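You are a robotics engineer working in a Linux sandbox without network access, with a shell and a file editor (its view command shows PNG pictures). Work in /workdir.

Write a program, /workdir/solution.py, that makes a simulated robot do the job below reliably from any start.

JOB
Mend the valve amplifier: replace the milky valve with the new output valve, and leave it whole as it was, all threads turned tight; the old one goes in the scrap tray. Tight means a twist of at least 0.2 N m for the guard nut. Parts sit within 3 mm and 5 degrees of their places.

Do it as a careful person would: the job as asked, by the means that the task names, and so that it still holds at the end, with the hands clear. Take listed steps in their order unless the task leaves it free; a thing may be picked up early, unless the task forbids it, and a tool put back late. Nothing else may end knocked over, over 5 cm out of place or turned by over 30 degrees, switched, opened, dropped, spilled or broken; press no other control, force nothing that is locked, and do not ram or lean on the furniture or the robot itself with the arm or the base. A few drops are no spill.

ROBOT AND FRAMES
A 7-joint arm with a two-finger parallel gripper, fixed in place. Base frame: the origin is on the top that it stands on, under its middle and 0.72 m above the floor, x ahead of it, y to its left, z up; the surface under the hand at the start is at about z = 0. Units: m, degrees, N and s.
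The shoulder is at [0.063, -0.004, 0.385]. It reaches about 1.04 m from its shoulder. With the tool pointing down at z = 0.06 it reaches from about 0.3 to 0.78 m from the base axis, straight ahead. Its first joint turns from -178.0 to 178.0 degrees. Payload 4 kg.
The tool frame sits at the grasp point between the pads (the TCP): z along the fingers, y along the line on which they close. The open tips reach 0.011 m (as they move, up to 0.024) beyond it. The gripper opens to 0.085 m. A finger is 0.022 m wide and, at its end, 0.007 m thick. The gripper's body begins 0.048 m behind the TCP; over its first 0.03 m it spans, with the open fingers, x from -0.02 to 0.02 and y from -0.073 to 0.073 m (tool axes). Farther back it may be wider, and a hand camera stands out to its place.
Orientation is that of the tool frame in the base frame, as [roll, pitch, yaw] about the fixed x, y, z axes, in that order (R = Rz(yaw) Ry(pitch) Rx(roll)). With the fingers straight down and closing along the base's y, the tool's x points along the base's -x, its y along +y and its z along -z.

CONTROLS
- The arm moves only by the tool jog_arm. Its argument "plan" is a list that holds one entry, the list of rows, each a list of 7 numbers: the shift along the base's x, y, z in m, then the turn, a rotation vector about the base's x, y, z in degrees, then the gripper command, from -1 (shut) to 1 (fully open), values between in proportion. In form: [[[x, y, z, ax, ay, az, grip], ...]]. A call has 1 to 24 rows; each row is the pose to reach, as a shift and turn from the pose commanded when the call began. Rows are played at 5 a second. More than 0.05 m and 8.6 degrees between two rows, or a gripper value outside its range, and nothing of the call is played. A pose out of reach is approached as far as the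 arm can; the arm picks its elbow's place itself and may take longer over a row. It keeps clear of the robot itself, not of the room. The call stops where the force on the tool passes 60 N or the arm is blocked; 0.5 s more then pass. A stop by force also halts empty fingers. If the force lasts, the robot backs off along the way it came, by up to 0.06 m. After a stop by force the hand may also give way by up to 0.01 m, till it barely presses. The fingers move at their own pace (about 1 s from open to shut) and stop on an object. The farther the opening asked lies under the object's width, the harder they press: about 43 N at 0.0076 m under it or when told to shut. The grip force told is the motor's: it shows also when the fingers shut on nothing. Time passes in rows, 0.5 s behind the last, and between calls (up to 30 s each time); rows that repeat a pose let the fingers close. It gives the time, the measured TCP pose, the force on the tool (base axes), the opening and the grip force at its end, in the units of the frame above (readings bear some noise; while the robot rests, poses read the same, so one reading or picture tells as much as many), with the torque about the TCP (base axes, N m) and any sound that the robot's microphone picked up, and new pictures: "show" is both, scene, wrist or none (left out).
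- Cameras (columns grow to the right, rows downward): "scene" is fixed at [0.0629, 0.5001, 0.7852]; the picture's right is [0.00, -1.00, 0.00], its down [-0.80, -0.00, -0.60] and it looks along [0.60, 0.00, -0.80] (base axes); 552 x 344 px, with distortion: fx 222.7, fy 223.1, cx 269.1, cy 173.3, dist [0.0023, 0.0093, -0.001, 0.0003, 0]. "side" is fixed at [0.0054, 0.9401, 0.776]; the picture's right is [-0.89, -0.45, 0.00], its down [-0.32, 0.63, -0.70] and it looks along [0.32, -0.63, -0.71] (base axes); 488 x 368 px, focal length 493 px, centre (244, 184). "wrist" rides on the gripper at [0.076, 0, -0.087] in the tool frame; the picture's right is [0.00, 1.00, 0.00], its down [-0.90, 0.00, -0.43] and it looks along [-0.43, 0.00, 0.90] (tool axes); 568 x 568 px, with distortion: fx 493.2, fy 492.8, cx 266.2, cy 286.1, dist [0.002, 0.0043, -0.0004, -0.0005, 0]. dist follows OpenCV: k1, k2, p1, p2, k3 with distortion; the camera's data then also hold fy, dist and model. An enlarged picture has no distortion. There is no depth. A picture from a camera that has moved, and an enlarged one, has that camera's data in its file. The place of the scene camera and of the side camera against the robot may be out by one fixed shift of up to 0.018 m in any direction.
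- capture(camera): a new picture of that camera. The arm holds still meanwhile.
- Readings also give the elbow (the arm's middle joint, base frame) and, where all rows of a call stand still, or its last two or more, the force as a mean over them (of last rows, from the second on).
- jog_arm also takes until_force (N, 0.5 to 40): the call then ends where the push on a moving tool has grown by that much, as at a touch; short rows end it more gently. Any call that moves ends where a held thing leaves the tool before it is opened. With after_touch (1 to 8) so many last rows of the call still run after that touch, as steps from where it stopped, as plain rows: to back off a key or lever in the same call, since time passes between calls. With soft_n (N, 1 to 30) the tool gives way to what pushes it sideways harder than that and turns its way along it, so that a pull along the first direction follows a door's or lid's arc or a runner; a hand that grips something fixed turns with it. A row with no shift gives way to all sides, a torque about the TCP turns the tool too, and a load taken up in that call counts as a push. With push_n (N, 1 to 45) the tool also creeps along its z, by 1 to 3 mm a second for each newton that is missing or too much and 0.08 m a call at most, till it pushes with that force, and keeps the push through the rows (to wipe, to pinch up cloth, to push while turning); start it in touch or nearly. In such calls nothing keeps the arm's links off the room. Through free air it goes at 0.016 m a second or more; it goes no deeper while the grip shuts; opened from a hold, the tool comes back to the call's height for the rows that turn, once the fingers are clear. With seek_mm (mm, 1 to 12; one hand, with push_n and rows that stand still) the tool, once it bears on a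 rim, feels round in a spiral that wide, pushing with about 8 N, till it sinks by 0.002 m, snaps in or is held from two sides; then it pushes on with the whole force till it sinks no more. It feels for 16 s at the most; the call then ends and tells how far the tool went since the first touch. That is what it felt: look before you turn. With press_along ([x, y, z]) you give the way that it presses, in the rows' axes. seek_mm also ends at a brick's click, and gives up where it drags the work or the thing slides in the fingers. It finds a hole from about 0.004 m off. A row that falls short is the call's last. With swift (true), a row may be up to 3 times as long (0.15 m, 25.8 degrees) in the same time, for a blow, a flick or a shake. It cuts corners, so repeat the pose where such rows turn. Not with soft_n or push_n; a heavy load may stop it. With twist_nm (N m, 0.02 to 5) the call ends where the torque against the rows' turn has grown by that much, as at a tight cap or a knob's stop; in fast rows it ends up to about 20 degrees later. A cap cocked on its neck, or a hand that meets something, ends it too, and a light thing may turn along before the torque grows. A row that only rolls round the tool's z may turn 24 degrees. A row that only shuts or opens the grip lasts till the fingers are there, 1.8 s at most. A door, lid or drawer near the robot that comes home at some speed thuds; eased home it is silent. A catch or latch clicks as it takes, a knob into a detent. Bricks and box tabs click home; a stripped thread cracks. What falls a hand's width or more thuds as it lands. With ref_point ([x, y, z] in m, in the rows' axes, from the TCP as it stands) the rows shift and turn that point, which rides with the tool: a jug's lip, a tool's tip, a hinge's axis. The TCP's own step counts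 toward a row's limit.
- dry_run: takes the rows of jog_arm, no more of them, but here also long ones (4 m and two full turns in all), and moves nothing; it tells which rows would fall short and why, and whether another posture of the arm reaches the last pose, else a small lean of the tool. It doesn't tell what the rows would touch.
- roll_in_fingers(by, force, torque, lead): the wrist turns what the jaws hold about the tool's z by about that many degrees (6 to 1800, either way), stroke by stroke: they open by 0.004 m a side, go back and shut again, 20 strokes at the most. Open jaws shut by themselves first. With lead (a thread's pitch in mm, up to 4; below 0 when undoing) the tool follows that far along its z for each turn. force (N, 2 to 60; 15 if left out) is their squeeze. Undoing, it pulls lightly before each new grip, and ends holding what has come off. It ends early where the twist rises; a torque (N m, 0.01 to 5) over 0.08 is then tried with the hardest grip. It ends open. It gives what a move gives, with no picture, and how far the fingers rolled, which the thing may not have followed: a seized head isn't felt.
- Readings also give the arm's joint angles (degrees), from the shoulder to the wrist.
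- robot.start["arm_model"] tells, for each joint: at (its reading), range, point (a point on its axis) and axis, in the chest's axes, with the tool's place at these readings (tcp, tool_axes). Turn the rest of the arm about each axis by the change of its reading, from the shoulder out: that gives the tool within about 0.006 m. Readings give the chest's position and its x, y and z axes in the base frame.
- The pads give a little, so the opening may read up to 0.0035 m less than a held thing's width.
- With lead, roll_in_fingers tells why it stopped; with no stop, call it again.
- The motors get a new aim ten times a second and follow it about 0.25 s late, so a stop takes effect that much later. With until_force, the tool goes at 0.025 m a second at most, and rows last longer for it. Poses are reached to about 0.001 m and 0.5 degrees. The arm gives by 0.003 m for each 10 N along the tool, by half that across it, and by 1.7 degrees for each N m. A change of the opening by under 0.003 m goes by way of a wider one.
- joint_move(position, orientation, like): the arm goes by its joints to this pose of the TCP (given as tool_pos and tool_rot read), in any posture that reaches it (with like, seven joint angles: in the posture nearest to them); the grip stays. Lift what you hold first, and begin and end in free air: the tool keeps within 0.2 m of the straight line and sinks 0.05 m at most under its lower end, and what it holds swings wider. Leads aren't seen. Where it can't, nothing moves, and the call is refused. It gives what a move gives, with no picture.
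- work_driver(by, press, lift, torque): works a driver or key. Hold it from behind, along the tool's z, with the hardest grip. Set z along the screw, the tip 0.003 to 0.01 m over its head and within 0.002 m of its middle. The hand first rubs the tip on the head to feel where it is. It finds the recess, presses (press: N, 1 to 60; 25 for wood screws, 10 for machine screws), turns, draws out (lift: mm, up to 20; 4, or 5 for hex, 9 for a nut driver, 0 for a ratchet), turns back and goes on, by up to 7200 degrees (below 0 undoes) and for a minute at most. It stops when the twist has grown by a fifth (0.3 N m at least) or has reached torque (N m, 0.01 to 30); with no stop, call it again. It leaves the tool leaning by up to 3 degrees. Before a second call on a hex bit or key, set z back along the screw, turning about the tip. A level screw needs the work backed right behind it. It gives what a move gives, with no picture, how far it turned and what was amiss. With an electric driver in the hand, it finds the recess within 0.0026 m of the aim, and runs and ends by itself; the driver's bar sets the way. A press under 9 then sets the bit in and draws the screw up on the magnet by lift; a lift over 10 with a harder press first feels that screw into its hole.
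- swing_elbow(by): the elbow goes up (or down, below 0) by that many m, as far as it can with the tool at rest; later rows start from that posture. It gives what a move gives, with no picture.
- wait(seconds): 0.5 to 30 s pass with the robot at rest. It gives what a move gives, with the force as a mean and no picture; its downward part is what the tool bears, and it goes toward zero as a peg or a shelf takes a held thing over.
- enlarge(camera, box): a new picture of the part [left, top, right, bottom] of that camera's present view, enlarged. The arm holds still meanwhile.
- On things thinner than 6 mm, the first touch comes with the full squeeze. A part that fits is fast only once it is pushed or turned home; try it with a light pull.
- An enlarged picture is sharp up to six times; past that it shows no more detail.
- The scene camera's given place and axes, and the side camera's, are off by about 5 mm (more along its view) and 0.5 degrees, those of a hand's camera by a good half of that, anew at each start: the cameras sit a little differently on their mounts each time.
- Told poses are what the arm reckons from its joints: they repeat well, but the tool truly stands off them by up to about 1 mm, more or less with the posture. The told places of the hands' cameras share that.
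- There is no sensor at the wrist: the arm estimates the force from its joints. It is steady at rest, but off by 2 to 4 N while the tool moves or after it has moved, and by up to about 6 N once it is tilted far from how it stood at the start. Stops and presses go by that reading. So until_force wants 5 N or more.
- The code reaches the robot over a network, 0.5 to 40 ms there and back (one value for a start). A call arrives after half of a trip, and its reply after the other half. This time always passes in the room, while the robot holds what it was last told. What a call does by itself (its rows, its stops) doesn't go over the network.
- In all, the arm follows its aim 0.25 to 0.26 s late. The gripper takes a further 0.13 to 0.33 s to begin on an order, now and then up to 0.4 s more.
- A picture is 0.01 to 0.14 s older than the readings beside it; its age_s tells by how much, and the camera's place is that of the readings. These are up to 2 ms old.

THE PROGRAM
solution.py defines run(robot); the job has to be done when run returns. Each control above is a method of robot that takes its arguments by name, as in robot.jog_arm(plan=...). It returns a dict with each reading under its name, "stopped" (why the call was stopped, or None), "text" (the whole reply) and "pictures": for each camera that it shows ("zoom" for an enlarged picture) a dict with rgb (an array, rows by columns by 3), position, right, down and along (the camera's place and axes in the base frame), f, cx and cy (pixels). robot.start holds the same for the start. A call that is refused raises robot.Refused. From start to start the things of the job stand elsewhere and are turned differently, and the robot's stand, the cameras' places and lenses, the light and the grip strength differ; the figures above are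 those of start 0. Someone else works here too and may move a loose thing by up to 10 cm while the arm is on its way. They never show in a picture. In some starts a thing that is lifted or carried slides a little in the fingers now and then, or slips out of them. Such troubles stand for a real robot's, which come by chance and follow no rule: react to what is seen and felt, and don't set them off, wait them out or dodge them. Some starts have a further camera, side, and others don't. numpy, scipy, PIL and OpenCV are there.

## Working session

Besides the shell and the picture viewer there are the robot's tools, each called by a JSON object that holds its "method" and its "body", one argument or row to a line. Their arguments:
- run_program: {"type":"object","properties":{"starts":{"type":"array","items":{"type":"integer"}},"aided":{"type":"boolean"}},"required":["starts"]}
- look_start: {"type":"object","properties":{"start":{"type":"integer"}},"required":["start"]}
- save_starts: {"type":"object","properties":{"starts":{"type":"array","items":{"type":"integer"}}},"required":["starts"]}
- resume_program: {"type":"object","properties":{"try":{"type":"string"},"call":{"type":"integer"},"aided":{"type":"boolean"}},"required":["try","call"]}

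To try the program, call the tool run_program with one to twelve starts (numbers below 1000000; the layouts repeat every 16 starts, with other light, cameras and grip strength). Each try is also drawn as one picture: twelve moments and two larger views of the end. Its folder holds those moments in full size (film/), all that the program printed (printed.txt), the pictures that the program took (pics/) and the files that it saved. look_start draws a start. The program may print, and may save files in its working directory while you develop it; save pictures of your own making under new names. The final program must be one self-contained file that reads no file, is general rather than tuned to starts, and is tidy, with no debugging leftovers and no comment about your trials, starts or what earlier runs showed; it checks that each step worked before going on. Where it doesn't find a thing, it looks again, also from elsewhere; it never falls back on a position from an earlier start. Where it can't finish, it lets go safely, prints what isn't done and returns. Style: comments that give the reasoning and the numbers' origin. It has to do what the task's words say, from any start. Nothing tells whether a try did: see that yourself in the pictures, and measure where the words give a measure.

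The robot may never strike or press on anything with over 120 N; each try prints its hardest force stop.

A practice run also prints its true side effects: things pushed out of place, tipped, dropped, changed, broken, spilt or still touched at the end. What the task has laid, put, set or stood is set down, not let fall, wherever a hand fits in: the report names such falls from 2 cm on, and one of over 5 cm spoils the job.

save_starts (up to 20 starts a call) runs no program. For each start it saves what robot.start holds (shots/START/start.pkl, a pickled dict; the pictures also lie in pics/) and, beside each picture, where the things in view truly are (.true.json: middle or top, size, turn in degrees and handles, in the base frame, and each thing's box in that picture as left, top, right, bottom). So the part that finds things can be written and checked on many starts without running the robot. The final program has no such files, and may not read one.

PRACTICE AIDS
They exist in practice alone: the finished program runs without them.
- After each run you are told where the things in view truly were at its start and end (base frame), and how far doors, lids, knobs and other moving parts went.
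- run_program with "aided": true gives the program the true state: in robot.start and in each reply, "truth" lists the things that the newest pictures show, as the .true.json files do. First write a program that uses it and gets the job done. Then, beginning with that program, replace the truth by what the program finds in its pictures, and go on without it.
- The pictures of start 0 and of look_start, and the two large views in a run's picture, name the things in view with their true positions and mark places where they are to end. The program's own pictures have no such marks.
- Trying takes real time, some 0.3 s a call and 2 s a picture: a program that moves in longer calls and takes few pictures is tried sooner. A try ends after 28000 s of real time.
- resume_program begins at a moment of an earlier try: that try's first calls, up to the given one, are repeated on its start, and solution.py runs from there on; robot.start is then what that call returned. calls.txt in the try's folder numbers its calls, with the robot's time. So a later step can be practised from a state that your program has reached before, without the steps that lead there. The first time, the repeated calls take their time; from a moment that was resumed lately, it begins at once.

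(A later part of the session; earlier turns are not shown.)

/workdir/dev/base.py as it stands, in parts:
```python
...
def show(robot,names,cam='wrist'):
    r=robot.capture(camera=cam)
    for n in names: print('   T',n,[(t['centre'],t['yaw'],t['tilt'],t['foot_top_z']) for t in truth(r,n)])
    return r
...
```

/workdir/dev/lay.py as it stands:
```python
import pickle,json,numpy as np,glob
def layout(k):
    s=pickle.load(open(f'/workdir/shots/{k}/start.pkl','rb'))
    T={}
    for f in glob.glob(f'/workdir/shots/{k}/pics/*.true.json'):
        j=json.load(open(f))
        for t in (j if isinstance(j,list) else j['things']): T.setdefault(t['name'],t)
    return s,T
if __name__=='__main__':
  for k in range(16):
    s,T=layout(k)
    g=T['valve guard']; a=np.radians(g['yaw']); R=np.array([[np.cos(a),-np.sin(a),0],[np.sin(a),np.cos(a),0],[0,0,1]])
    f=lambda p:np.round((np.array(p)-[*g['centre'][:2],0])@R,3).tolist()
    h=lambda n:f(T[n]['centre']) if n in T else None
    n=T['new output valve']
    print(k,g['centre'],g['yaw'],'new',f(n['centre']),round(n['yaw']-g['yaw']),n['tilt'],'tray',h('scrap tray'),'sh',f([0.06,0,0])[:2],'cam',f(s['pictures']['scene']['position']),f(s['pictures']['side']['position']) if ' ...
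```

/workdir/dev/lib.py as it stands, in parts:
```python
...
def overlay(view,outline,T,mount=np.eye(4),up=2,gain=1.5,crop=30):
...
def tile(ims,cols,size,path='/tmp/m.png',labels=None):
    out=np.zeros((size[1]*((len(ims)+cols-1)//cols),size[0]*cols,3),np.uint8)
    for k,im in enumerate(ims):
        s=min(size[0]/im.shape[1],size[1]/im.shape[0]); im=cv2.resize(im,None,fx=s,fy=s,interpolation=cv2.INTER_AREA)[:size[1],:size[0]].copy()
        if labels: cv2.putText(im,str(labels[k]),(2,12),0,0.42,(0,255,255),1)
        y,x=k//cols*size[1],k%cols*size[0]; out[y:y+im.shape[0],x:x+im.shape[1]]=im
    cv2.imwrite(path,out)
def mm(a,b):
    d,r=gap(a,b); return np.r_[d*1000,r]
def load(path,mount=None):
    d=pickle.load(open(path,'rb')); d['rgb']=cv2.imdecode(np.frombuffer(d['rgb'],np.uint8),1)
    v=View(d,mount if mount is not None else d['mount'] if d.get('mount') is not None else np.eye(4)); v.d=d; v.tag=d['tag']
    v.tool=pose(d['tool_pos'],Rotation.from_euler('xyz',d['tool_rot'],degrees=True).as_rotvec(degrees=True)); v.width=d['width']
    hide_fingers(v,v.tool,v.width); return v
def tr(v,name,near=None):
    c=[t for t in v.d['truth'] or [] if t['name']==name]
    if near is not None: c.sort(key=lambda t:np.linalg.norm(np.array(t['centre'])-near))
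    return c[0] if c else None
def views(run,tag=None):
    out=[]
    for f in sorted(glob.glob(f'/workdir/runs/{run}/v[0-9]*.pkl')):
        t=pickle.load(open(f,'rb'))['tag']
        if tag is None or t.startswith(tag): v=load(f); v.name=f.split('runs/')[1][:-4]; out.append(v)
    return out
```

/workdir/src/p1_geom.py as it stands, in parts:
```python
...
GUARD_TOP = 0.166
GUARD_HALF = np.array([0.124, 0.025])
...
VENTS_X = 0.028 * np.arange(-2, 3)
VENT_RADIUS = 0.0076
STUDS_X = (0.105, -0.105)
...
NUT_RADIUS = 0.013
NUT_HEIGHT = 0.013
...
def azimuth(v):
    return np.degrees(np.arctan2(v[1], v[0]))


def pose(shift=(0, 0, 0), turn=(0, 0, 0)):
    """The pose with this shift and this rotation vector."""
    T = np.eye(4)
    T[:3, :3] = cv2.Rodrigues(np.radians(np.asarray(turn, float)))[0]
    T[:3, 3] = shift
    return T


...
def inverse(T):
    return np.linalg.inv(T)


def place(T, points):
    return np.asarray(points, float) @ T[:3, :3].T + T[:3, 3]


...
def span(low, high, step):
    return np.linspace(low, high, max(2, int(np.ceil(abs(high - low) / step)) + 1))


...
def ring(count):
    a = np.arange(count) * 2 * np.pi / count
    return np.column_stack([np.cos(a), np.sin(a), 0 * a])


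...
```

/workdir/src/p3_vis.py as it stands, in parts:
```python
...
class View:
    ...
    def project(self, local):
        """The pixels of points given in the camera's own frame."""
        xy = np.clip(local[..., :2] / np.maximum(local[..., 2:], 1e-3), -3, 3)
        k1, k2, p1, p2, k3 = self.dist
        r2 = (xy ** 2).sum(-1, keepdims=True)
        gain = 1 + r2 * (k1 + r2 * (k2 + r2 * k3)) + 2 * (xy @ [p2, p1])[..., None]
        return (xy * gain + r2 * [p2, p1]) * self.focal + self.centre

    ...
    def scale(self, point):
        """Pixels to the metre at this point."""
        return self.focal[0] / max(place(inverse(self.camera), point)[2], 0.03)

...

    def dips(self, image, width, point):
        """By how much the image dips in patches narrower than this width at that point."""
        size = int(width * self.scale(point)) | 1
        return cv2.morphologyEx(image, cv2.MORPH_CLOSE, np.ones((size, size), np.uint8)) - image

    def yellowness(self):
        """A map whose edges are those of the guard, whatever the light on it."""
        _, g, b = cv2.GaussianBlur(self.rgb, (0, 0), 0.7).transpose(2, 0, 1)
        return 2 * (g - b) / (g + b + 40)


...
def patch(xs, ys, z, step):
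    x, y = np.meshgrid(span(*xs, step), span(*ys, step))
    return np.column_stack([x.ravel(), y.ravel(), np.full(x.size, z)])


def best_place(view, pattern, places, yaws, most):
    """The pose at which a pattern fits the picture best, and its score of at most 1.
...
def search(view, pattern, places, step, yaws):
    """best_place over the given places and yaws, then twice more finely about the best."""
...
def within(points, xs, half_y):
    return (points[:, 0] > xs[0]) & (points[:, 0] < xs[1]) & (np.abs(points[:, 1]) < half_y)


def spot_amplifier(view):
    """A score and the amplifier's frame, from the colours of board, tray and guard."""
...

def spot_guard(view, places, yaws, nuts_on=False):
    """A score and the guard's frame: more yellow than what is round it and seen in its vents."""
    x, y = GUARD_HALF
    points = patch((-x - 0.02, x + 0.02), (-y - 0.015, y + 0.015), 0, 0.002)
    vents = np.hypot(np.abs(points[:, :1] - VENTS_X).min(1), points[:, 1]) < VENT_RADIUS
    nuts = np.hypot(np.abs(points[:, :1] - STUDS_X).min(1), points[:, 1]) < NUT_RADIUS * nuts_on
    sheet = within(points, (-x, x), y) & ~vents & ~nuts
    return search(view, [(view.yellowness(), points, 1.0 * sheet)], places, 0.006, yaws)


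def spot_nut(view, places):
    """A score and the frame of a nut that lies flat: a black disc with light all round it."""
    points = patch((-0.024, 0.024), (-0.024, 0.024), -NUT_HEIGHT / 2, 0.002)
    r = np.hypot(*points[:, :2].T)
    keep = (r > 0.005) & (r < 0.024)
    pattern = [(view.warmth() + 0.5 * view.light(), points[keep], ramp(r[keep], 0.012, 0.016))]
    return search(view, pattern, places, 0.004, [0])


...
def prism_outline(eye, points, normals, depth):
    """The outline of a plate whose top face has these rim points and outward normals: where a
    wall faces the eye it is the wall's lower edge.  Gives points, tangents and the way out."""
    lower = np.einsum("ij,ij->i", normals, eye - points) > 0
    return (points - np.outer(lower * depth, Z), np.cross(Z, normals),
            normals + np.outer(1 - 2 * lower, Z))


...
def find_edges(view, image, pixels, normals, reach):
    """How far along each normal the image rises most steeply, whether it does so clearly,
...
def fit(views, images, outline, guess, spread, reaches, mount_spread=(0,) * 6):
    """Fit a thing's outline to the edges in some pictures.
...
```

```bash
cd /workdir && cat src/p4_hand.py dev/wrap.py dev/lib.py dev/e20.py
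```

```text
# ---------------------------------------------------------------- moving the hand

def hide_fingers(view, tool, opening):
    """Leave the pads, and the links behind them, out of a picture from the hand camera."""
    skin = hand_skin(opening)
    for side in (1, -1):
        finger = skin[(side * skin[:, 1] > 0) & (skin[:, 2] > -0.045)]
        link = finger[:, 2] < fingertip(opening) - 0.039
        view.hide(place(tool, finger[link]))
        view.hide(place(tool, finger[~link]))


class Hand:
    """Moves the tool, takes pictures, and keeps track of what is in the way."""

    def __init__(self, robot):
        self.robot = robot
        self.chain = Chain(robot.start)
        self.note(robot.start)
        self.aim = self.tool           # the pose last commanded: rows count from it
        self.opening = FULL_OPENING    # the opening last commanded
        self.load = np.zeros((0, 3))   # points on the thing held, in the tool frame
        self.solids = {}
        self.mount = np.eye(4)         # how far the hand camera is off its told place
        self.lens = inverse(self.tool) @ View(robot.start["pictures"]["wrist"]).camera

    def note(self, reply):
        turn = Rotation.from_euler("xyz", reply["tool_rot"], degrees=True)
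        self.tool = pose(reply["tool_pos"], turn.as_rotvec(degrees=True))
        self.joints = np.array(reply["joint angles"])
        self.force = np.array(reply.get("mean force", reply["ft_force"]))
        self.width = reply["gripper_width"]
        return reply

    def play(self, steps, **options):
        """Play steps of (shift, turn, opening).  Tells why they stopped, or None."""
        rows = [[*map(float, shift), *map(float, turn),
                 float(np.clip(2 * opening / FULL_OPENING - 1, -1, 1))]
                for shift, turn, opening in steps]
        reply = self.note(self.robot.jog_arm(plan=[rows], **options))
        shift, turn, self.opening = steps[-1]
        stopped = reply["stopped"] or ("out of reach" if "out of reach" in reply["text"] else None)
        if stopped and "until_force" in options and shift.any():
            # The command stays on the rows' line, as far along it as the tool got.
            share = gap(self.aim, self.tool)[0] @ shift / (shift @ shift)
            self.aim = shifted(turned(self.aim, share * turn), share * shift)
        elif stopped or "push_n" in options:
            self.aim = self.tool
        else:
            self.aim = shifted(turned(self.aim, turn), shift)
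        return stopped

    def grip(self, opening):
        self.play([(np.zeros(3), np.zeros(3), opening)])

    def move(self, target, stride=0.03, **options):
        """Go straight to a pose, by at most this stride a row.  Tells why it stopped, or None."""
        while True:
            shift, turn = gap(self.aim, target)
            count = int(max(np.linalg.norm(shift) / stride, np.linalg.norm(turn) / 7)) + 1
            stopped = self.play([(shift * k / count, turn * k / count, self.opening)
                                 for k in range(1, min(count, 24) + 1)], **options)
            if stopped or count <= 24:
                return stopped

    def shift(self, by, stride=0.03, **options):
        return self.move(shifted(self.aim, by), stride, **options)

    def clearance(self, tool, skin, but=()):
        """The least distance from these points of the tool frame to anything in the room."""
        points = place(tool, skin)
        return min(s.distance(points) for name, s in self.solids.items() if name not in but)

    def arm_clearance(self, q):
        """The same for the upper arm and the forearm, whose radius is about 0.055 m."""
        _, joints, _ = self.chain.forward(q)
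        t = span(0, 1, 0.1)[:, None]
        links = np.vstack([joints[a] + t * (joints[b] - joints[a]) for a, b in ((1, 3), (3, 5))])
        return self.clearance(np.eye(4), links) - 0.055

    def posture(self, tool):
        """The strain and the joint angles of the easiest clear posture for a pose, or (inf, None).

        The same pose gives the same posture, so the error of the told pose, which goes with
        the posture, repeats too.
        """
        best = (np.inf, None)
        for swing in (0, 25, -25, 50, -50, 75, -75):
            if best[0] < abs(swing):
                break
            for q in self.chain.postures(tool, swing):
                room = self.arm_clearance(q)
                strain = self.chain.strain(q) + 2000 * max(0, 0.06 - room)
                if room > 0.025 and strain < best[0]:
                    best = (strain, q)
        return best

    def swing_is_clear(self, first, last, skin):
        """Whether all keeps its distance while the joints turn evenly between two postures."""
        for t in span(0, 1, 2 / max(np.abs(last - first).max(), 2)):
            q = first + t * (last - first)
            if self.clearance(self.chain.forward(q)[0], skin) < 0.015 or self.arm_clearance(q) < 0.015:
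                return False
        return True

    def travel(self, target):
        """Go to a pose in free air: up as far as it takes, across by the joints, and down."""
        skin = np.vstack([hand_skin(self.width), self.load])
        lowest = min(self.aim[2, 3], target[2, 3])
        for height in np.arange(lowest, 0.62, 0.03):
            first, last = [shifted(T, max(height - T[2, 3], 0) * Z) for T in (self.aim, target)]
            q_first, q_last = self.chain.follow(self.joints, first), self.posture(last)[1]
            if q_first is not None and q_last is not None and self.swing_is_clear(q_first, q_last, skin):
                break
        else:
            raise Failure("no clear way for the arm")
        if first[2, 3] > self.aim[2, 3] + 1e-3:
            self.guarded(first)
        angles = Rotation.from_matrix(last[:3, :3]).as_euler("xyz", degrees=True)
        for _ in range(3):  # from far off it may end in another posture than the one asked for
            reply = self.note(self.robot.joint_move(
                position=last[:3, 3].tolist(), orientation=angles.tolist(), like=q_last.tolist()))
            if reply["stopped"]:
                self.aim = self.tool
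                raise Failure("the arm was stopped on its way: " + reply["stopped"])
            self.aim = last
            if np.abs(self.joints - q_last).max() < 15:
                break
        if last[2, 3] > target[2, 3] + 1e-3:
            self.guarded(target)

    def guarded(self, target):
        """A straight move through what should be free air."""
        stopped = self.move(target)
        if stopped:
            raise Failure("the arm was stopped on its way: " + stopped)

    def camera_pose(self, point, distance, along, up):
        """The tool pose from which the camera looks along that way at a point, with the top of
        its picture toward `up`."""
        along = unit(along)
        return frame(point - distance * along, along, np.cross(along, up)) @ inverse(self.lens)

    def look(self, around=None, radius=0.0):
        """A picture from the hand camera; given a point, enlarged to show that radius round it."""
        if around is None:
            picture = self.robot.capture(camera="wrist")["pictures"]["wrist"]
        else:
            whole = View(self.robot.start["pictures"]["wrist"])
            whole.camera = self.tool @ self.lens @ self.mount
            limit = min(whole.clear.shape) - 1
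            half = min(radius * whole.scale(around), limit / 2)
            middle = np.clip(whole.pixels(around), half, limit - half)
            box = [int(v) for v in (*(middle - half), *(middle + half))]
            picture = self.robot.enlarge(camera="wrist", box=box)["pictures"]["zoom"]
        view = View(picture, self.mount)
        hide_fingers(view, self.tool, self.width)
        return view


# ---- dev wrapper
import pickle as _pk, base64 as _b64, time as _time
np.set_printoptions(precision=2,suppress=True,linewidth=220)
class Spy:
    def __init__(s,r):
        s.r=r; s.start=r.start; s.Refused=r.Refused; s.n=0; s.t=r.start.get('time',0); s.log=open('log.txt','w'); s.last=r.start; s.truth=r.start.get('truth'); s.tag=''; s.k=0
    def __getattr__(s,name):
        f=getattr(s.r,name)
        def call(**kw):
            s.n+=1
            try: rep=f(**kw)
            except s.Refused as e:
                print(s.n,name,'REFUSED',e,file=s.log,flush=True); raise
            if rep.get('truth') is not None: s.truth=rep['truth']
            if 'tool_pos' in rep:
                s.last=rep; s.t=rep.get('time',s.t)
                a={k:v for k,v in kw.items() if k not in('plan','position','orientation','like')}
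                if 'plan' in kw: a['n']=len(kw['plan'][0]); e=kw['plan'][0][-1]; a['end']=[round(x*1000,1) for x in e[:3]]+[round(x,1) for x in e[3:6]]+[round((e[6]+1)*42.6)]
                if 'like' in kw: a['like']=[round(x) for x in kw['like']]
                extra=[l for l in rep['text'].split('\n') if not l.startswith(('time','tool_','ft_','moment','gripper','finger_','joint ang','elbow','chest','joints allow','mean force'))]
                print(s.n,name[:5],'t%.0f'%s.t,str(a).replace("'",'').replace(', ',','),'|',*[str(x).replace(', ',',') for x in ([round(v*1000,1) for v in rep['tool_pos']],rep['tool_rot'],'F',rep.get('mean force',rep['ft_force']),'Mz',rep['moment'][2],'w',rep['gripper_width'],rep['finger_force'],[round(x) for x in rep['joint angles']])],' '.join(extra),file=s.log,flush=True)
            if name in('capture','enlarge'):
                for p in rep['pictures'].values():
                    d=dict(p); d['rgb']=cv2.imencode('.png',p['rgb'])[1].tobytes()
                    d.update(tool_pos=s.last['tool_pos'],tool_rot=s.last['tool_rot'],width=s.last['gripper_width'],truth=rep.get('truth'),tag=s.tag,mount=getattr(s,'mount',lambda:None)())
                    _pk.dump(d,open('v%03d.pkl'%s.n,'wb'))
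                print(s.n,name,s.tag,file=s.log,flush=True)
            return rep
        return call
    def say(s,*a):
        print(f'[{s.n} t{s.t:.0f}]',*a); print('#',*a,file=s.log,flush=True)
    def T(s,name,near=None):
        c=[t for t in s.truth or [] if t['name']==name]
        if near is not None: c.sort(key=lambda t:np.linalg.norm(np.array(t['centre'])-near))
        return c[0] if c else None
def mm(a,b):
    d,r=gap(a,b); return np.r_[d*1000,r]
import sys,time,glob,pickle,json; sys.path.insert(0,'/workdir/dev')
from lay import layout
exec(''.join(open(f).read() for f in sorted(glob.glob('/workdir/src/p*.py'))))
np.set_printoptions(precision=2,suppress=True,linewidth=200)
def overlay(view,outline,T,mount=np.eye(4),up=2,gain=1.5,crop=30):
    im=cv2.resize(np.clip(view.rgb[...,::-1]*gain,0,255).astype(np.uint8),None,fx=up,fy=up,interpolation=cv2.INTER_CUBIC)
    if T is None: return im
    M=inverse(view.camera@mount)@T
    px=view.project(place(M,outline(inverse(M)[:3,3])[0]))
    ok=view.lookup(view.clear,px)[1]
    for p,o in zip(px,ok): cv2.circle(im,tuple(np.round(((p+0.5)*up-0.5)*16).astype(int).tolist()),12,(0,255,0) if o else (255,0,255),-1,cv2.LINE_AA,4)
    if crop:
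        lo=np.maximum((px.min(0)-crop)*up,0).astype(int); hi=((px.max(0)+crop)*up).astype(int)
        if (hi>lo+10).all() and lo[0]<im.shape[1]-10 and lo[1]<im.shape[0]-10: im=im[lo[1]:hi[1],lo[0]:hi[0]]
    return im
def tile(ims,cols,size,path='/tmp/m.png',labels=None):
    out=np.zeros((size[1]*((len(ims)+cols-1)//cols),size[0]*cols,3),np.uint8)
    for k,im in enumerate(ims):
        s=min(size[0]/im.shape[1],size[1]/im.shape[0]); im=cv2.resize(im,None,fx=s,fy=s,interpolation=cv2.INTER_AREA)[:size[1],:size[0]].copy()
        if labels: cv2.putText(im,str(labels[k]),(2,12),0,0.42,(0,255,255),1)
        y,x=k//cols*size[1],k%cols*size[0]; out[y:y+im.shape[0],x:x+im.shape[1]]=im
    cv2.imwrite(path,out)
def mm(a,b):
    d,r=gap(a,b); return np.r_[d*1000,r]
def load(path,mount=None):
    d=pickle.load(open(path,'rb')); d['rgb']=cv2.imdecode(np.frombuffer(d['rgb'],np.uint8),1)
    v=View(d,mount if mount is not None else d['mount'] if d.get('mount') is not None else np.eye(4)); v.d=d; v.tag=d['tag']
    v.tool=pose(d['tool_pos'],Rotation.from_euler('xyz',d['tool_rot'],degrees=True).as_rotvec(degrees=True)); v.width=d['width']
    hide_fingers(v,v.tool,v.width); return v
def tr(v,name,near=None):
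    c=[t for t in v.d['truth'] or [] if t['name']==name]
    if near is not None: c.sort(key=lambda t:np.linalg.norm(np.array(t['centre'])-near))
    return c[0] if c else None
def views(run,tag=None):
    out=[]
    for f in sorted(glob.glob(f'/workdir/runs/{run}/v[0-9]*.pkl')):
        t=pickle.load(open(f,'rb'))['tag']
        if tag is None or t.startswith(tag): v=load(f); v.name=f.split('runs/')[1][:-4]; out.append(v)
    return out
def vgrasp(theta,along=GLASS_MIDDLE,roll=0,depth=0.011):
    s,c=np.sin(np.radians(theta)),np.cos(np.radians(theta))
    off=0.024*s+0.011*abs(c)-depth
    return pose(turn=(0,0,roll))@frame(along*Z-off*X+off*c/s*Z, s*X-c*Z, -s*Z-c*X)
def run(robot):
    r=Spy(robot); h=Hand(r); r.mount=lambda:h.mount
    P=r.start['pictures']
    sc,amp=max((spot_amplifier(View(p)) for p in P.values()),key=lambda x:x[0])
    cams=[p['position'] for n,p in P.items() if n!='wrist']
    h.solids=fixed_solids(amp,cams)
    U,V=amp[:3,0],amp[:3,1]
    r.tag='over'
    h.travel(h.camera_pose(place(amp,[0,0,GUARD_TOP]),0.30,-Z+0.2*V,-V)); v=h.look()
    sc,a2=spot_amplifier(v); g=r.T('valve guard'); amp=pose([*g['centre'][:2],0],[0,0,g['yaw']]); r.say('over',sc,mm(amp,a2))
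    h.solids=fixed_solids(amp,cams); h.solids.update(tray_solids(amp@pose([*TRAY_AT,0])))
    U,V=amp[:3,0],amp[:3,1]
    r.tag='cal'
    for x in (-V,-U,V):
        T=frame(place(amp,[0,0,0.27])+0.02*x,-Z,x); h.travel(T); h.look()
    r.tag='nut'
    T=frame(place(amp,[-0.105,0,0.215]),-Z,-U); h.travel(T); h.look(place(amp,[-0.105,0,0.172]),0.03)
    r.tag='lying'
    for tgt in ([-0.23,0.02,0.025],):
        c=[h.camera_pose(place(amp,tgt),0.33,-Z+0.25*x,-x) for x in (V,U,-U,-V)]
        c=[T for T in c if h.posture(T)[1] is not None and h.clearance(T,hand_skin(0.085))>0.03]
        h.travel(min(c,key=lambda T:h.posture(T)[0])); v=h.look()
    for attempt in range(3):
        t=r.T('new output valve'); r.say('valve',t['centre'],t['yaw'],t['tilt'])
        c=np.array(t['centre']); best=[]
        ax=level(t['yaw']-90)
        sc,Vv=spot_valve(v,c+patch((-.02,.02),(-.02,.02),0,0.005)); r.say('spot',sc,(place(Vv,0.0445*Z)-c)*1000,Vv[:3,2]@ax)
        if Vv[:3,2]@ax<0: ax=-ax
        Vv=frame(c-ax*0.0445,ax,-Z); skin=hand_skin(0.042)
        for th in (70,80,60,90,100,110):
            for roll in (0,10,-10):
                T=Vv@vgrasp(th,roll=roll,depth=0.011 if roll==0 else 0.007)
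                if h.clearance(T,skin,('board','table'))>0.004 and h.posture(T)[1] is not None and h.posture(shifted(T,0.04*Z))[1] is not None: best.append((T,th,roll))
        if not best: r.say('no grasp'); return
        T,th,roll=best[0]; r.say('grasp',th,roll)
        h.grip(0.042); h.travel(shifted(T,0.04*Z)); r.tag='pregrasp'; v=h.look()
        t=r.T('new output valve')
        if np.linalg.norm(np.array(t['centre'])-c)<0.003: break
        r.say('MOVED')
    r.say('down',h.move(T,0.005,until_force=8),mm(T,h.tool)); h.grip(SHUT); r.say('w',h.width)
    held=inverse(h.tool)@Vv; h.load=place(held,VALVE_SKIN)
    def state(tag):
        r.tag=tag; h.look(place(h.tool@held,0.03*Z),0.04); t=r.T('new output valve')
        r.say(tag,'w',h.width,None if t is None else (place(inverse(h.tool),t['centre'])*1000,t['tilt'],t['yaw'],'exp tilt %.0f'%np.degrees(np.arccos((h.tool@held)[2,2]))))
        return h.width>0.01
    state('held0'); h.shift(0.04*Z,0.01)
    if not state('held1'): return
    for k in range(2):
        h.travel(amp@frame([-0.15,-0.17,0.07],unit([1,0,0]),-Z)@inverse(held))
        if not state('held2'): return
        h.travel(min((amp@pose([0,0,0.2],[0,0,a-roll])@inverse(held) for a in (75,90,105,120)),key=lambda T:h.posture(T)[0]))
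        if not state('held3'): return
    h.travel(amp@frame([-0.15,-0.2,0.07],unit([1,0,0]),-Z)@pose(turn=(0,0,-roll))@inverse(held)); state('held4')
    r.say('down',h.shift(-0.07*Z,0.003,until_force=6),h.tool[2,3]); h.grip(0.045); h.load=h.load[:0]; h.shift(0.1*Z); r.tag='laid'; h.look(); r.say(r.T('new output valve'))
    r.wait(seconds=5); h.look(); r.say(r.T('new output valve'))
```

View /workdir/start0/pics/000_side.png

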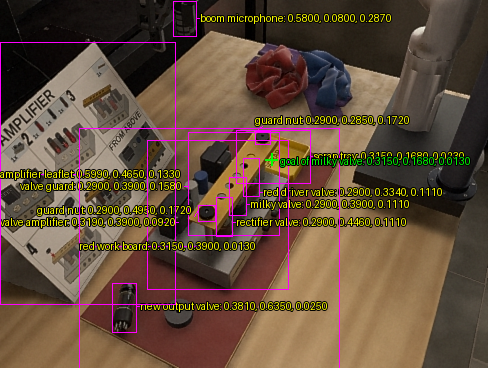

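```bash
cd /workdir && cat dev/lay.py && cat > /tmp/a.py <<'E'
exec(open('/workdir/dev/lib.py').read())
vs=views('016_start1')[:5]+views('016_start2')[:5]
tile([overlay(v,None,None,up=1,gain=1.3) for v in vs],5,(330,330),labels=[v.name+' '+v.tag for v in vs])
print(vs[0].d['truth'])
E
python3 /tmp/a.py
```

```text
import pickle,json,numpy as np,glob
def layout(k):
    s=pickle.load(open(f'/workdir/shots/{k}/start.pkl','rb'))
    T={}
    for f in glob.glob(f'/workdir/shots/{k}/pics/*.true.json'):
        j=json.load(open(f))
        for t in (j if isinstance(j,list) else j['things']): T.setdefault(t['name'],t)
    return s,T
if __name__=='__main__':
  for k in range(16):
    s,T=layout(k)
    g=T['valve guard']; a=np.radians(g['yaw']); R=np.array([[np.cos(a),-np.sin(a),0],[np.sin(a),np.cos(a),0],[0,0,1]])
    f=lambda p:np.round((np.array(p)-[*g['centre'][:2],0])@R,3).tolist()
    h=lambda n:f(T[n]['centre']) if n in T else None
    n=T['new output valve']
    print(k,g['centre'],g['yaw'],'new',f(n['centre']),round(n['yaw']-g['yaw']),n['tilt'],'tray',h('scrap tray'),'sh',f([0.06,0,0])[:2],'cam',f(s['pictures']['scene']['position']),f(s['pictures']['side']['position']) if 'side' in s['pictures'] else None,'tcp',f(s['tool_pos']))
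[{'name': 'valve guard', 'centre': [0.552, 0.212, 0.158], 'size': [0.248, 0.05, 0.015], 'yaw': -135.0, 'tilt': 0, 'foot_top_z': [0.151, 0.166]}, {'name': 'rectifier valve', 'centre': [0.591, 0.252, 0.111], 'size': [0.032, 0.032, 0.089], 'yaw': -135.0, 'tilt': 0, 'foot_top_z': [0.066, 0.155]}, {'name': 'new output valve', 'centre': [0.782, 0.334, 0.025], 'size': [0.032, 0.032, 0.089], 'yaw': 163.0, 'tilt': 92, 'foot_top_z': [0.007, 0.042]}, {'name': 'red driver valve', 'centre': [0.512, 0.172, 0.111], 'size': [0.032, 0.032, 0.089], 'yaw': -135.0, 'tilt': 0, 'foot_top_z': [0.066, 0.155]}, {'name': 'guard nut', 'centre': [0.626, 0.286, 0.172], 'size': [0.026, 0.026, 0.013], 'yaw': -135.0, 'tilt': 0, 'foot_top_z': [0.166, 0.179]}, {'name': 'guard nut', 'centre': [0.477, 0.138, 0.172], 'size': [0.026, 0.026, 0.013], 'yaw': -135.0, 'tilt': 0, 'foot_top_z': [0.166, 0.179]}, {'name': 'milky valve', 'centre': [0.552, 0.212, 0.111], 'size': [0.032, 0.032, 0.089], 'yaw': -135.0, 'tilt': 0, 'foot_top_z': [0.066, 0.155]}, {'name': 'scrap tray inside', 'top': [0.412, 0.037, 0.013], 'size': [0.1, 0.13], 'yaw': -135.0}, {'name': 'valve amplifier', 'centre': [0.572, 0.192, 0.092], 'size': [0.26, 0.182, 0.165], 'yaw': -135.0, 'tilt': 0, 'foot_top_z': [0.009, 0.174]}, {'name': 'red work board', 'centre': [0.569, 0.194, 0.013], 'size': [0.58, 0.27, 0.025], 'yaw': -135.0, 'tilt': 0, 'foot_top_z': [0.0, 0.025]}, {'name': 'scrap tray', 'centre': [0.412, 0.037, 0.023], 'size': [0.11, 0.14, 0.028], 'yaw': -135.0, 'tilt': 0, 'foot_top_z': [0.009, 0.037]}, {'name': 'boom microphone', 'centre': [0.537, -0.212, 0.287], 'size': [0.046, 0.046, 0.125], 'yaw': 45.0, 'tilt': 180, 'foot_top_z': [0.225, 0.35]}, {'name': 'amplifier leaflet', 'centre': [0.817, -0.013, 0.133], 'size': [0.42, 0.193, 0.265], 'yaw':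 -135.0, 'tilt': 0, 'foot_top_z': [0.0, 0.265]}]
```

View /tmp/m.png

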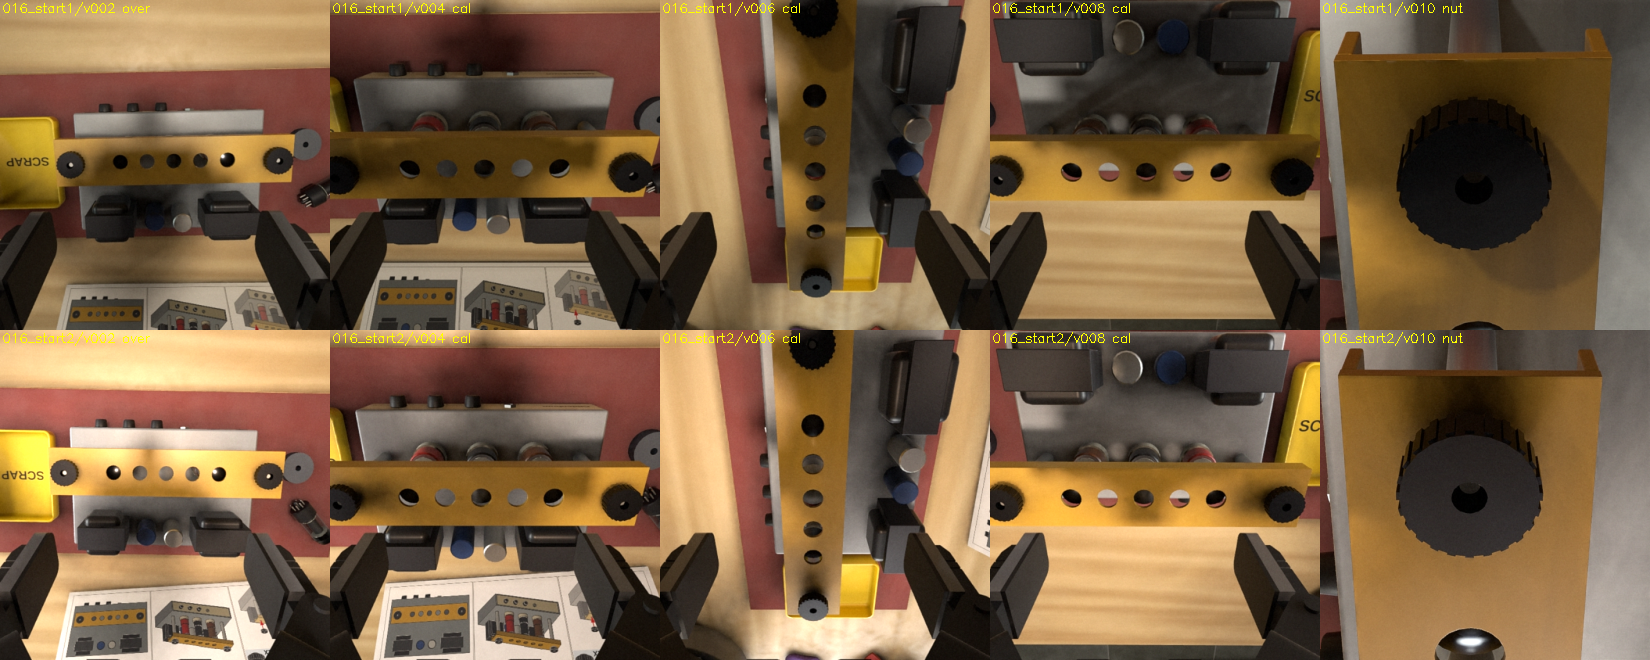

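```bash
cd /workdir && cat > /tmp/a.py <<'E'
exec(open('/workdir/dev/lib.py').read())
for run in ['014_start0']+['016_start%d'%k for k in range(1,13)]:
    v=views(run,'over')[0]
    g=tr(v,'valve guard'); G=pose([*g['centre'][:2],GUARD_TOP],[0,0,g['yaw']])
    sc,amp=spot_amplifier(v)
    pl=place(amp,patch((-0.036,0.036),(-0.018,0.018),GUARD_TOP,0.004))
    s,T=spot_guard(v,pl,azimuth(amp[:3,0])+np.array([-4,-2,0,2,4]),True)
    x,y=GUARD_HALF
    points = patch((-x - 0.02, x + 0.02), (-y - 0.015, y + 0.015), 0, 0.002)
    vents = np.hypot(np.abs(points[:, :1] - VENTS_X).min(1), points[:, 1]) < VENT_RADIUS
    nuts = np.hypot(np.abs(points[:, :1] - STUDS_X).min(1), points[:, 1]) < NUT_RADIUS
    sheet = within(points, (-x, x), y) & ~vents & ~nuts
    pat=[(v.yellowness(), points, 1.0 * sheet)]
    prof=[best_place(v,pat,place(G,[[d,0,0]]),[g['yaw']],5000)[0] for d in (-0.056,-0.028,-0.014,-0.004,0,0.004,0.014,0.028)]
    print(run,'%.2f'%s,mm(np.eye(4),inverse(G)@T)[[0,1,5]],np.array(prof))
E
python3 /tmp/a.py
```

```text
014_start0 0.66 [-30.29   1.24   0.89] [0.52 0.62 0.48 0.54 0.51 0.46 0.32 0.35]
016_start1 0.67 [-28.4   -2.18   1.  ] [0.49 0.62 0.47 0.52 0.53 0.48 0.31 0.31]
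016_start2 0.65 [-24.58  -2.12  -0.11] [0.45 0.56 0.47 0.42 0.45 0.49 0.36 0.26]
016_start3 0.66 [-30.49  -2.74   0.56] [0.48 0.58 0.42 0.49 0.49 0.45 0.27 0.3 ]
016_start4 0.66 [-29.01   0.44   0.56] [0.55 0.65 0.49 0.5  0.49 0.44 0.29 0.25]
016_start5 0.65 [ 1.79 -1.29 -0.11] [0.48 0.62 0.52 0.56 0.6  0.61 0.43 0.36]
016_start6 0.68 [-31.89  -3.22   0.44] [0.47 0.56 0.47 0.53 0.48 0.41 0.29 0.36]
016_start7 0.66 [-31.89  -1.11   0.22] [0.52 0.62 0.52 0.57 0.52 0.45 0.32 0.29]
016_start8 0.64 [-29.91   0.83   0.56] [0.54 0.6  0.45 0.53 0.53 0.46 0.37 0.45]
016_start9 0.60 [-29.48   2.32   0.33] [0.45 0.51 0.37 0.41 0.4  0.36 0.28 0.35]
016_start10 0.69 [-29.     1.     0.22] [0.55 0.67 0.51 0.57 0.58 0.53 0.36 0.44]
016_start11 0.61 [-27.55   3.61   0.33] [0.37 0.45 0.31 0.31 0.32 0.32 0.21 0.25]
016_start12 0.69 [-31.29  -1.68   0.56] [0.53 0.64 0.48 0.55 0.53 0.46 0.3  0.31]
```

```bash
cd /workdir && python3 - <<'E'
import re
p='src/p3_vis.py'; s=open(p).read()
old=s[s.index('def spot_guard'):s.index('def spot_nut')]
new='''def spot_guard(view, places, yaws, nuts_on=False):
    """A score and the guard's frame: more yellow than what is round it and seen in its vents.

    With the nuts on, these mark its ends, beyond which the yellow tray may show.
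    """
    x, y = GUARD_HALF
    reach = x if nuts_on else x + 0.02
    points = patch((-reach, reach), (-y - 0.01, y + 0.01), 0, 0.002)
    vents = np.hypot(np.abs(points[:, :1] - VENTS_X).min(1), points[:, 1]) < VENT_RADIUS
    nuts = np.hypot(np.abs(points[:, :1] - STUDS_X).min(1), points[:, 1]) < NUT_RADIUS * nuts_on
    points[nuts, 2] = NUT_HEIGHT / 2
    sheet = within(points, (-x, x), y) & ~vents & ~nuts
    return search(view, [(view.yellowness(), points, 1.0 * sheet)], places, 0.006, yaws)


'''
s=s.replace(old,new)
old=s[s.index('    def dips('):s.index('    def yellowness')]
s=s.replace(old,'')
open(p,'w').write(s)
E
cat > /tmp/a.py <<'E'
exec(open('/workdir/dev/lib.py').read())
ims=[]
for run in ['014_start0']+['016_start%d'%k for k in range(1,13)]:
    v=views(run,'over')[0]
    g=tr(v,'valve guard'); G=pose([*g['centre'][:2],GUARD_TOP],[0,0,g['yaw']])
    sc,amp=spot_amplifier(v)
    pl=place(amp,patch((-0.036,0.036),(-0.018,0.018),GUARD_TOP,0.004))
    s,T=spot_guard(v,pl,azimuth(amp[:3,0])+np.array([-4,-2,0,2,4]),True)
    pl2=place(T,np.vstack([patch((-0.036,-0.02),(-0.004,0.004),0,0.004),patch((0.02,0.036),(-0.004,0.004),0,0.004)]))
    s2,_=spot_guard(v,pl2,azimuth(T[:3,0])+np.array([-1,0,1]),True)
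    vs=[v]+views(run,'cal')
    t=time.time()
    F,M,sh=fit(vs,[-w.yellowness() for w in vs],guard_outline,T,(0.005,0.005,0.0003,0,0,1),(0.005,0.004,0.003,0.002,0.0012,0.001),(0.003,)*3+(0.4,)*3)
    print(run,'%.2f %.2f'%(s,s2),mm(np.eye(4),inverse(G)@T)[[0,1,5]],'fit',mm(np.eye(4),inverse(G)@F)[[0,1,2,5]],'M',mm(np.eye(4),M),'%.2f %.1fs'%(sh,time.time()-t))
    pickle.dump((F,M),open(f'runs/{run}/cal.pk','wb'))
    if run in('016_start1','016_start9'): ims+=[overlay(w,guard_outline,F,M) for w in vs]
tile(ims,2,(900,400))
E
python3 /tmp/a.py
```

```text
014_start0 0.77 0.69 [-1.63  1.03  0.67] fit [-0.2   2.04  0.03  0.41] M [-0.47 -0.43  4.39 -0.04 -0.18 -0.03] 0.70 0.1s
016_start1 0.80 0.68 [-1.36 -2.31  0.56] fit [ 1.08  0.   -0.06  0.24] M [ 0.52  2.42 -0.15  0.22 -0.35  0.08] 0.74 0.1s
016_start2 0.79 0.69 [ 4.61 -2.82  0.11] fit [ 1.84  0.85 -0.06  0.01] M [ 1.84  2.54 -7.81 -0.17  0.01  0.06] 0.71 0.0s
016_start3 0.78 0.69 [-1.08 -2.94  0.33] fit [-1.04  0.12 -0.03  0.12] M [-0.6   1.49 -0.46 -0.1   0.05 -0.04] 0.74 0.1s
016_start4 0.79 0.69 [-2.18 -0.27  0.33] fit [0.88 1.03 0.07 0.23] M [-1.42 -1.98  1.77 -0.37 -0.02  0.12] 0.71 0.1s
016_start5 0.82 0.70 [ 1.79 -2.24  0.33] fit [ 0.65 -0.59 -0.05  0.03] M [ 2.55  1.61 -0.78  0.26 -0.19 -0.22] 0.74 0.1s
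016_start6 0.80 0.71 [-3.89 -3.89  0.22] fit [-0.46 -1.82  0.05 -0.45] M [-0.34 -1.23  1.42 -0.35 -0.59  0.24] 0.74 0.1s
016_start7 0.82 0.68 [-4.56 -1.78  0.44] fit [ 1.21 -0.55  0.02  0.07] M [-2.5  -0.02  0.4  -0.03 -0.46  0.05] 0.83 0.1s
016_start8 0.77 0.68 [-2.14  0.59  0.33] fit [-0.66  1.02 -0.02 -0.01] M [-0.14  0.74 -0.07  0.22 -0.17 -0.02] 0.76 0.0s
016_start9 0.74 0.67 [-1.24  2.09  0.11] fit [ 0.96  0.43  0.01 -0.07] M [-0.53 -2.37  1.57 -0.04 -0.25 -0.06] 0.68 0.0s
016_start10 0.81 0.72 [-1.    0.33  0.67] fit [-0.81 -0.2  -0.03 -0.14] M [ 1.35 -0.47  0.69  0.24 -0.21  0.14] 0.75 0.0s
016_start11 0.75 0.68 [1.39 3.34 0.11] fit [ 0.57  1.5  -0.02  0.12] M [ 2.47 -1.39 -2.42  0.19 -0.28 -0.12] 0.76 0.1s
016_start12 0.82 0.71 [-3.04 -1.92  0.33] fit [-0.36 -0.17 -0.03  0.14] M [-1.27 -0.22 -1.8  -0.15 -0.23  0.09] 0.73 0.0s
```

View /tmp/m.png

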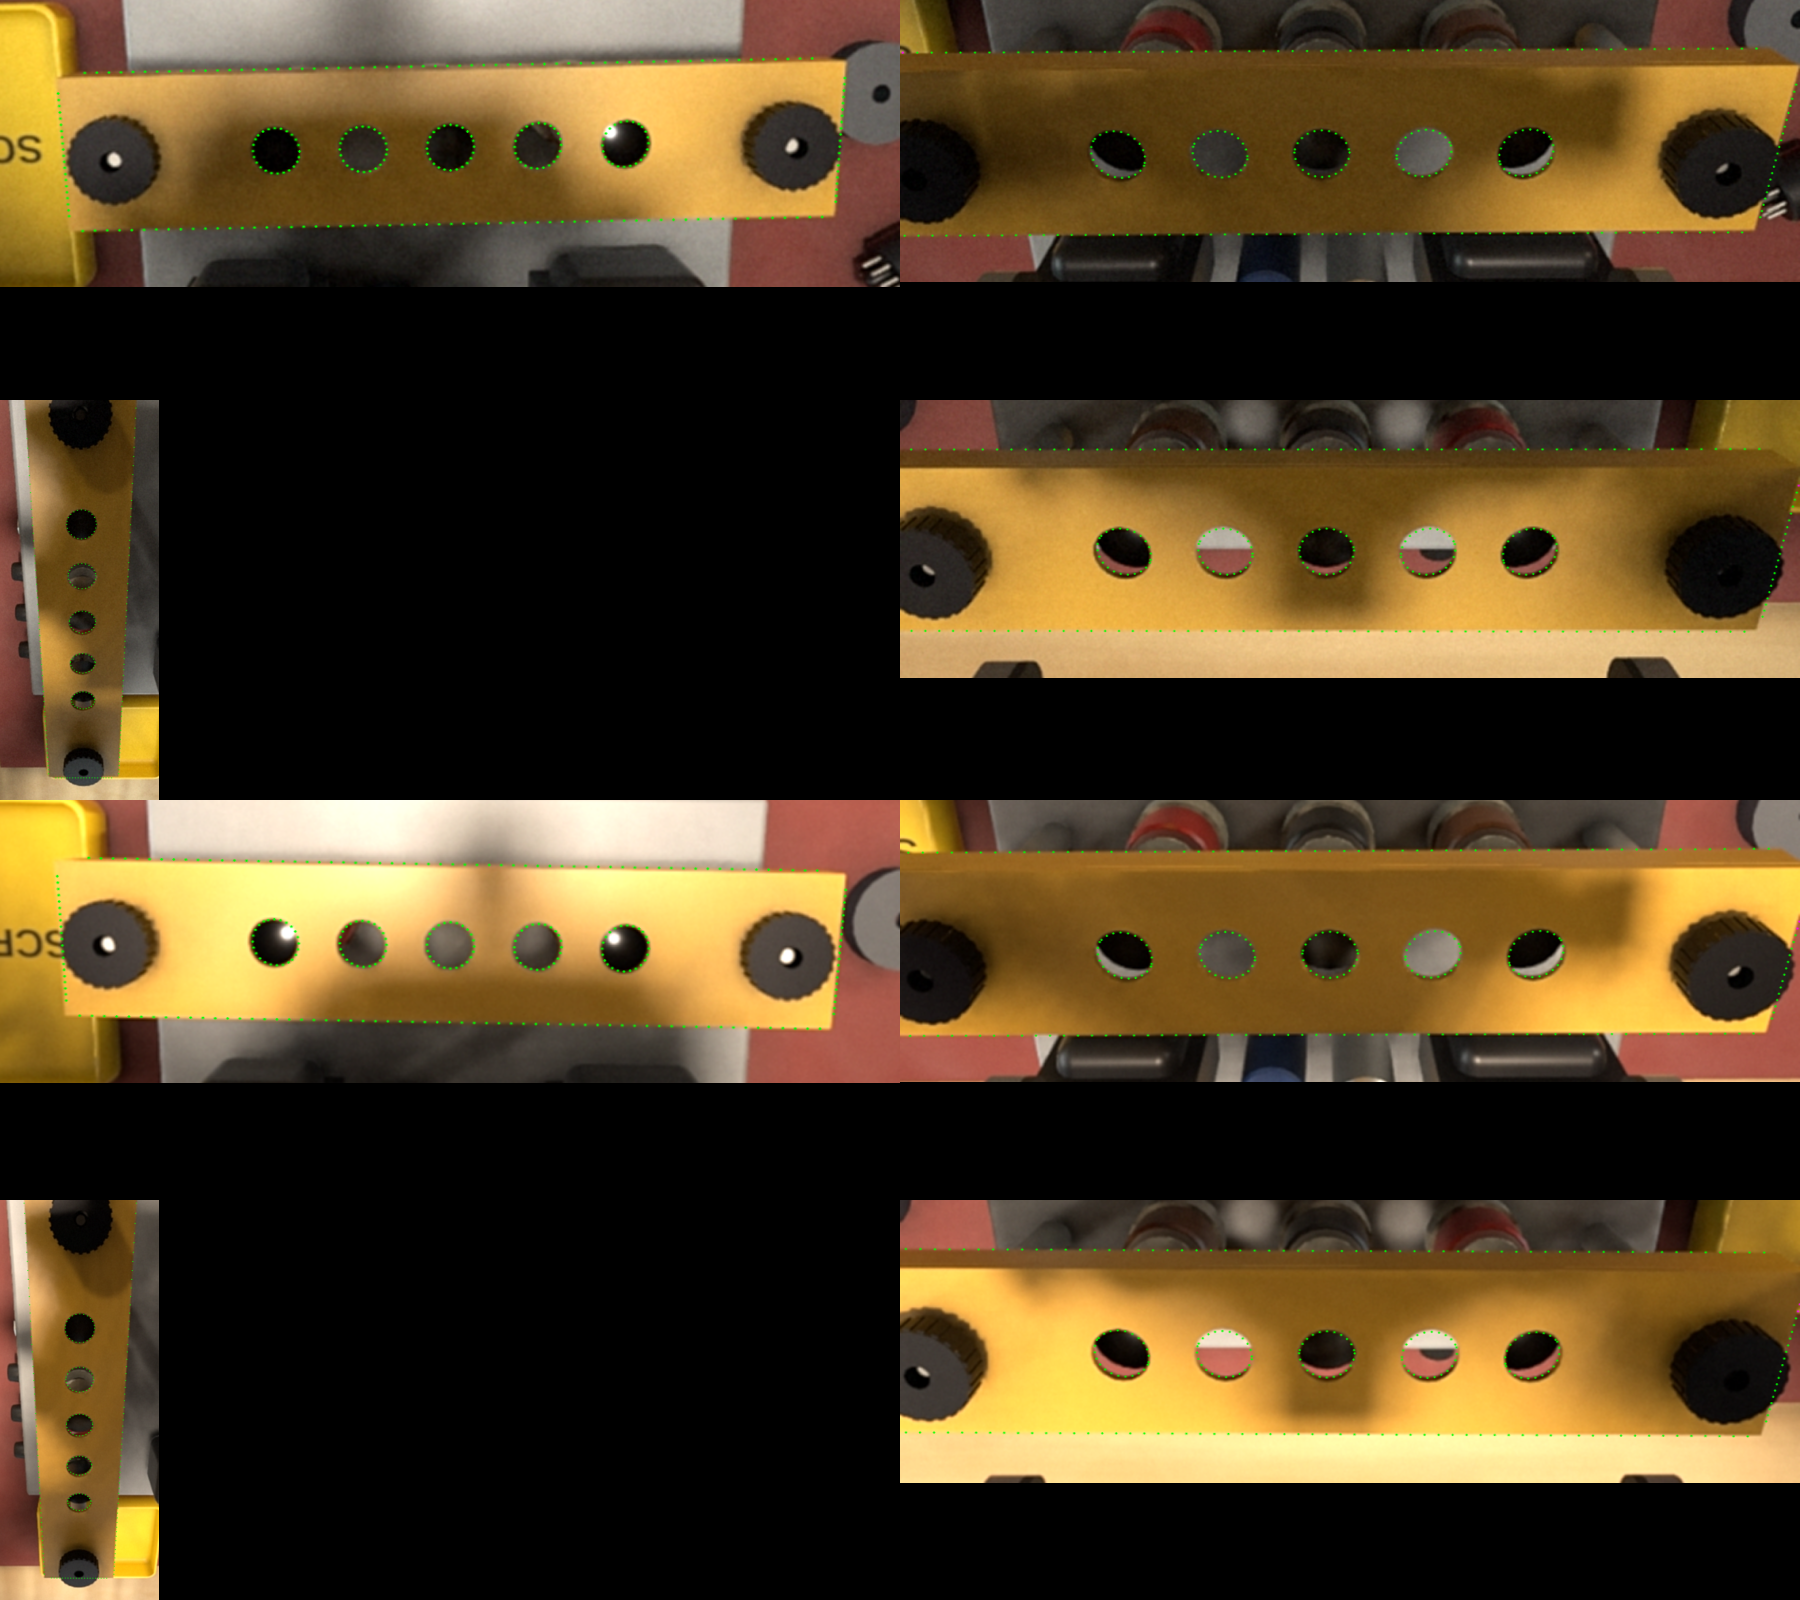

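```bash
cd /workdir && cat > /tmp/a.py <<'E'
exec(open('/workdir/dev/lib.py').read())
runs=['014_start0']+['016_start%d'%k for k in range(1,13)]
D={r:(views(r,'over')+views(r,'cal'),pickle.load(open(f'runs/{r}/cal.pk','rb'))) for r in runs}
IM={r:[-w.yellowness() for w in D[r][0]] for r in runs}
def mk(vr,sheet,hy,depth,hx):
    def outl(eye):
        x,y=hx,hy
        along, across = span(-0.12, 0.12, 0.004), span(-0.02, 0.02, 0.002)
        rims = [(v * X + vr * ring(24), -ring(24), sheet) for v in VENTS_X]
        for s in (1, -1):
            rims.append((np.outer(along, X) + s * y * Y, np.tile(s * Y, (len(along), 1)), depth))
            rims.append((np.outer(across, Y) + s * x * X, np.tile(s * X, (len(across), 1)), sheet))
        return [np.vstack(part) for part in zip(*[prism_outline(eye, *rim) for rim in rims])]
    return outl
def ev(p,show=False):
    o=mk(*p); sh=[]; res={}
    for r in runs:
        vs,(F,M)=D[r]
        F,M,s=fit(vs,IM[r],o,F,(0.005,0.005,0.0003,0,0,1),(0.005,0.004,0.003,0.002,0.0012,0.001),(0.003,0.003,0.004)+(0.4,)*3); sh.append(s)
        for k,(v,im) in enumerate(zip(vs,IM[r])):
            T=inverse(v.camera@M)@F; pts,tg,ow=o(inverse(T)[:3,3])
            px,ah,out=[v.project(place(T,pts+1e-4*d)) for d in (0,tg,ow)]
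            n=(ah-px)[:,::-1]*[1,-1]; n*=np.sign(np.einsum('ij,ij->i',n,out-px))[:,None]; n/=np.linalg.norm(n,axis=1,keepdims=True)
            m,good,cl=find_edges(v,im,px,n,3.0); m=m/v.scale(F[:3,3])*1000
            idx=np.arange(len(pts)); low=pts[:,2]<-1e-6
            grp=np.where(idx<120,'vent',np.where(np.abs(np.abs(pts[:,1])-p[2])<1e-6,'side','end'))
            for g in ('vent','side','end'):
                for l in (0,1): res.setdefault((g,l,k),[]).extend(m[good&(grp==g)&(low==l)])
    print(p,'%.3f'%np.mean(sh))
    for g in ('vent','side','end'):
        for l in (0,1): print('  ',g,l,['%.2f/%.2f'%(np.median(res[g,l,k]),1.48*np.median(np.abs(res[g,l,k]-np.median(res[g,l,k])))) if len(res[g,l,k])>20 else '-' for k in range(4)])
ev((0.0076,0.002,0.025,0.015,0.124))
ev((0.0075,0.002,0.025,0.0155,0.124))
ev((0.0075,0.0015,0.025,0.0145,0.124))
E
python3 /tmp/a.py
```

```text
(0.0076, 0.002, 0.025, 0.015, 0.124) 0.736
   vent 0 ['0.36/0.52', '-0.07/0.44', '0.14/0.26', '0.05/0.62']
   vent 1 ['0.44/0.61', '-0.05/0.20', '0.22/0.36', '-0.06/0.15']
   side 0 ['-0.16/0.35', '0.23/0.35', '-0.04/0.24', '-0.23/0.15']
   side 1 ['-0.09/0.23', '0.18/0.35', '-', '-0.09/0.20']
   end 0 ['0.28/0.29', '0.43/0.31', '0.83/0.56', '-0.27/0.32']
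   end 1 ['-', '-', '-', '-']
(0.0075, 0.002, 0.025, 0.0155, 0.124) 0.740
   vent 0 ['0.23/0.49', '-0.24/0.47', '0.01/0.25', '-0.11/0.60']
   vent 1 ['0.37/0.58', '-0.09/0.22', '0.14/0.36', '-0.07/0.15']
   side 0 ['-0.19/0.37', '0.16/0.37', '-0.06/0.23', '-0.34/0.18']
   side 1 ['-0.08/0.24', '0.08/0.33', '-', '-0.15/0.22']
   end 0 ['0.35/0.33', '0.32/0.25', '0.82/0.48', '-0.23/0.30']
   end 1 ['-', '-', '-', '-']
(0.0075, 0.0015, 0.025, 0.0145, 0.124) 0.724
   vent 0 ['0.29/0.48', '-0.07/0.46', '0.12/0.26', '0.05/0.64']
   vent 1 ['0.40/0.54', '-0.05/0.18', '0.21/0.38', '-0.06/0.14']
   side 0 ['-0.11/0.33', '0.40/0.37', '-0.03/0.25', '-0.11/0.10']
   side 1 ['-0.10/0.24', '0.20/0.34', '-', '-0.05/0.19']
   end 0 ['0.46/0.35', '0.63/0.17', '0.90/0.59', '-0.16/0.29']
   end 1 ['-', '-', '-', '-']
```

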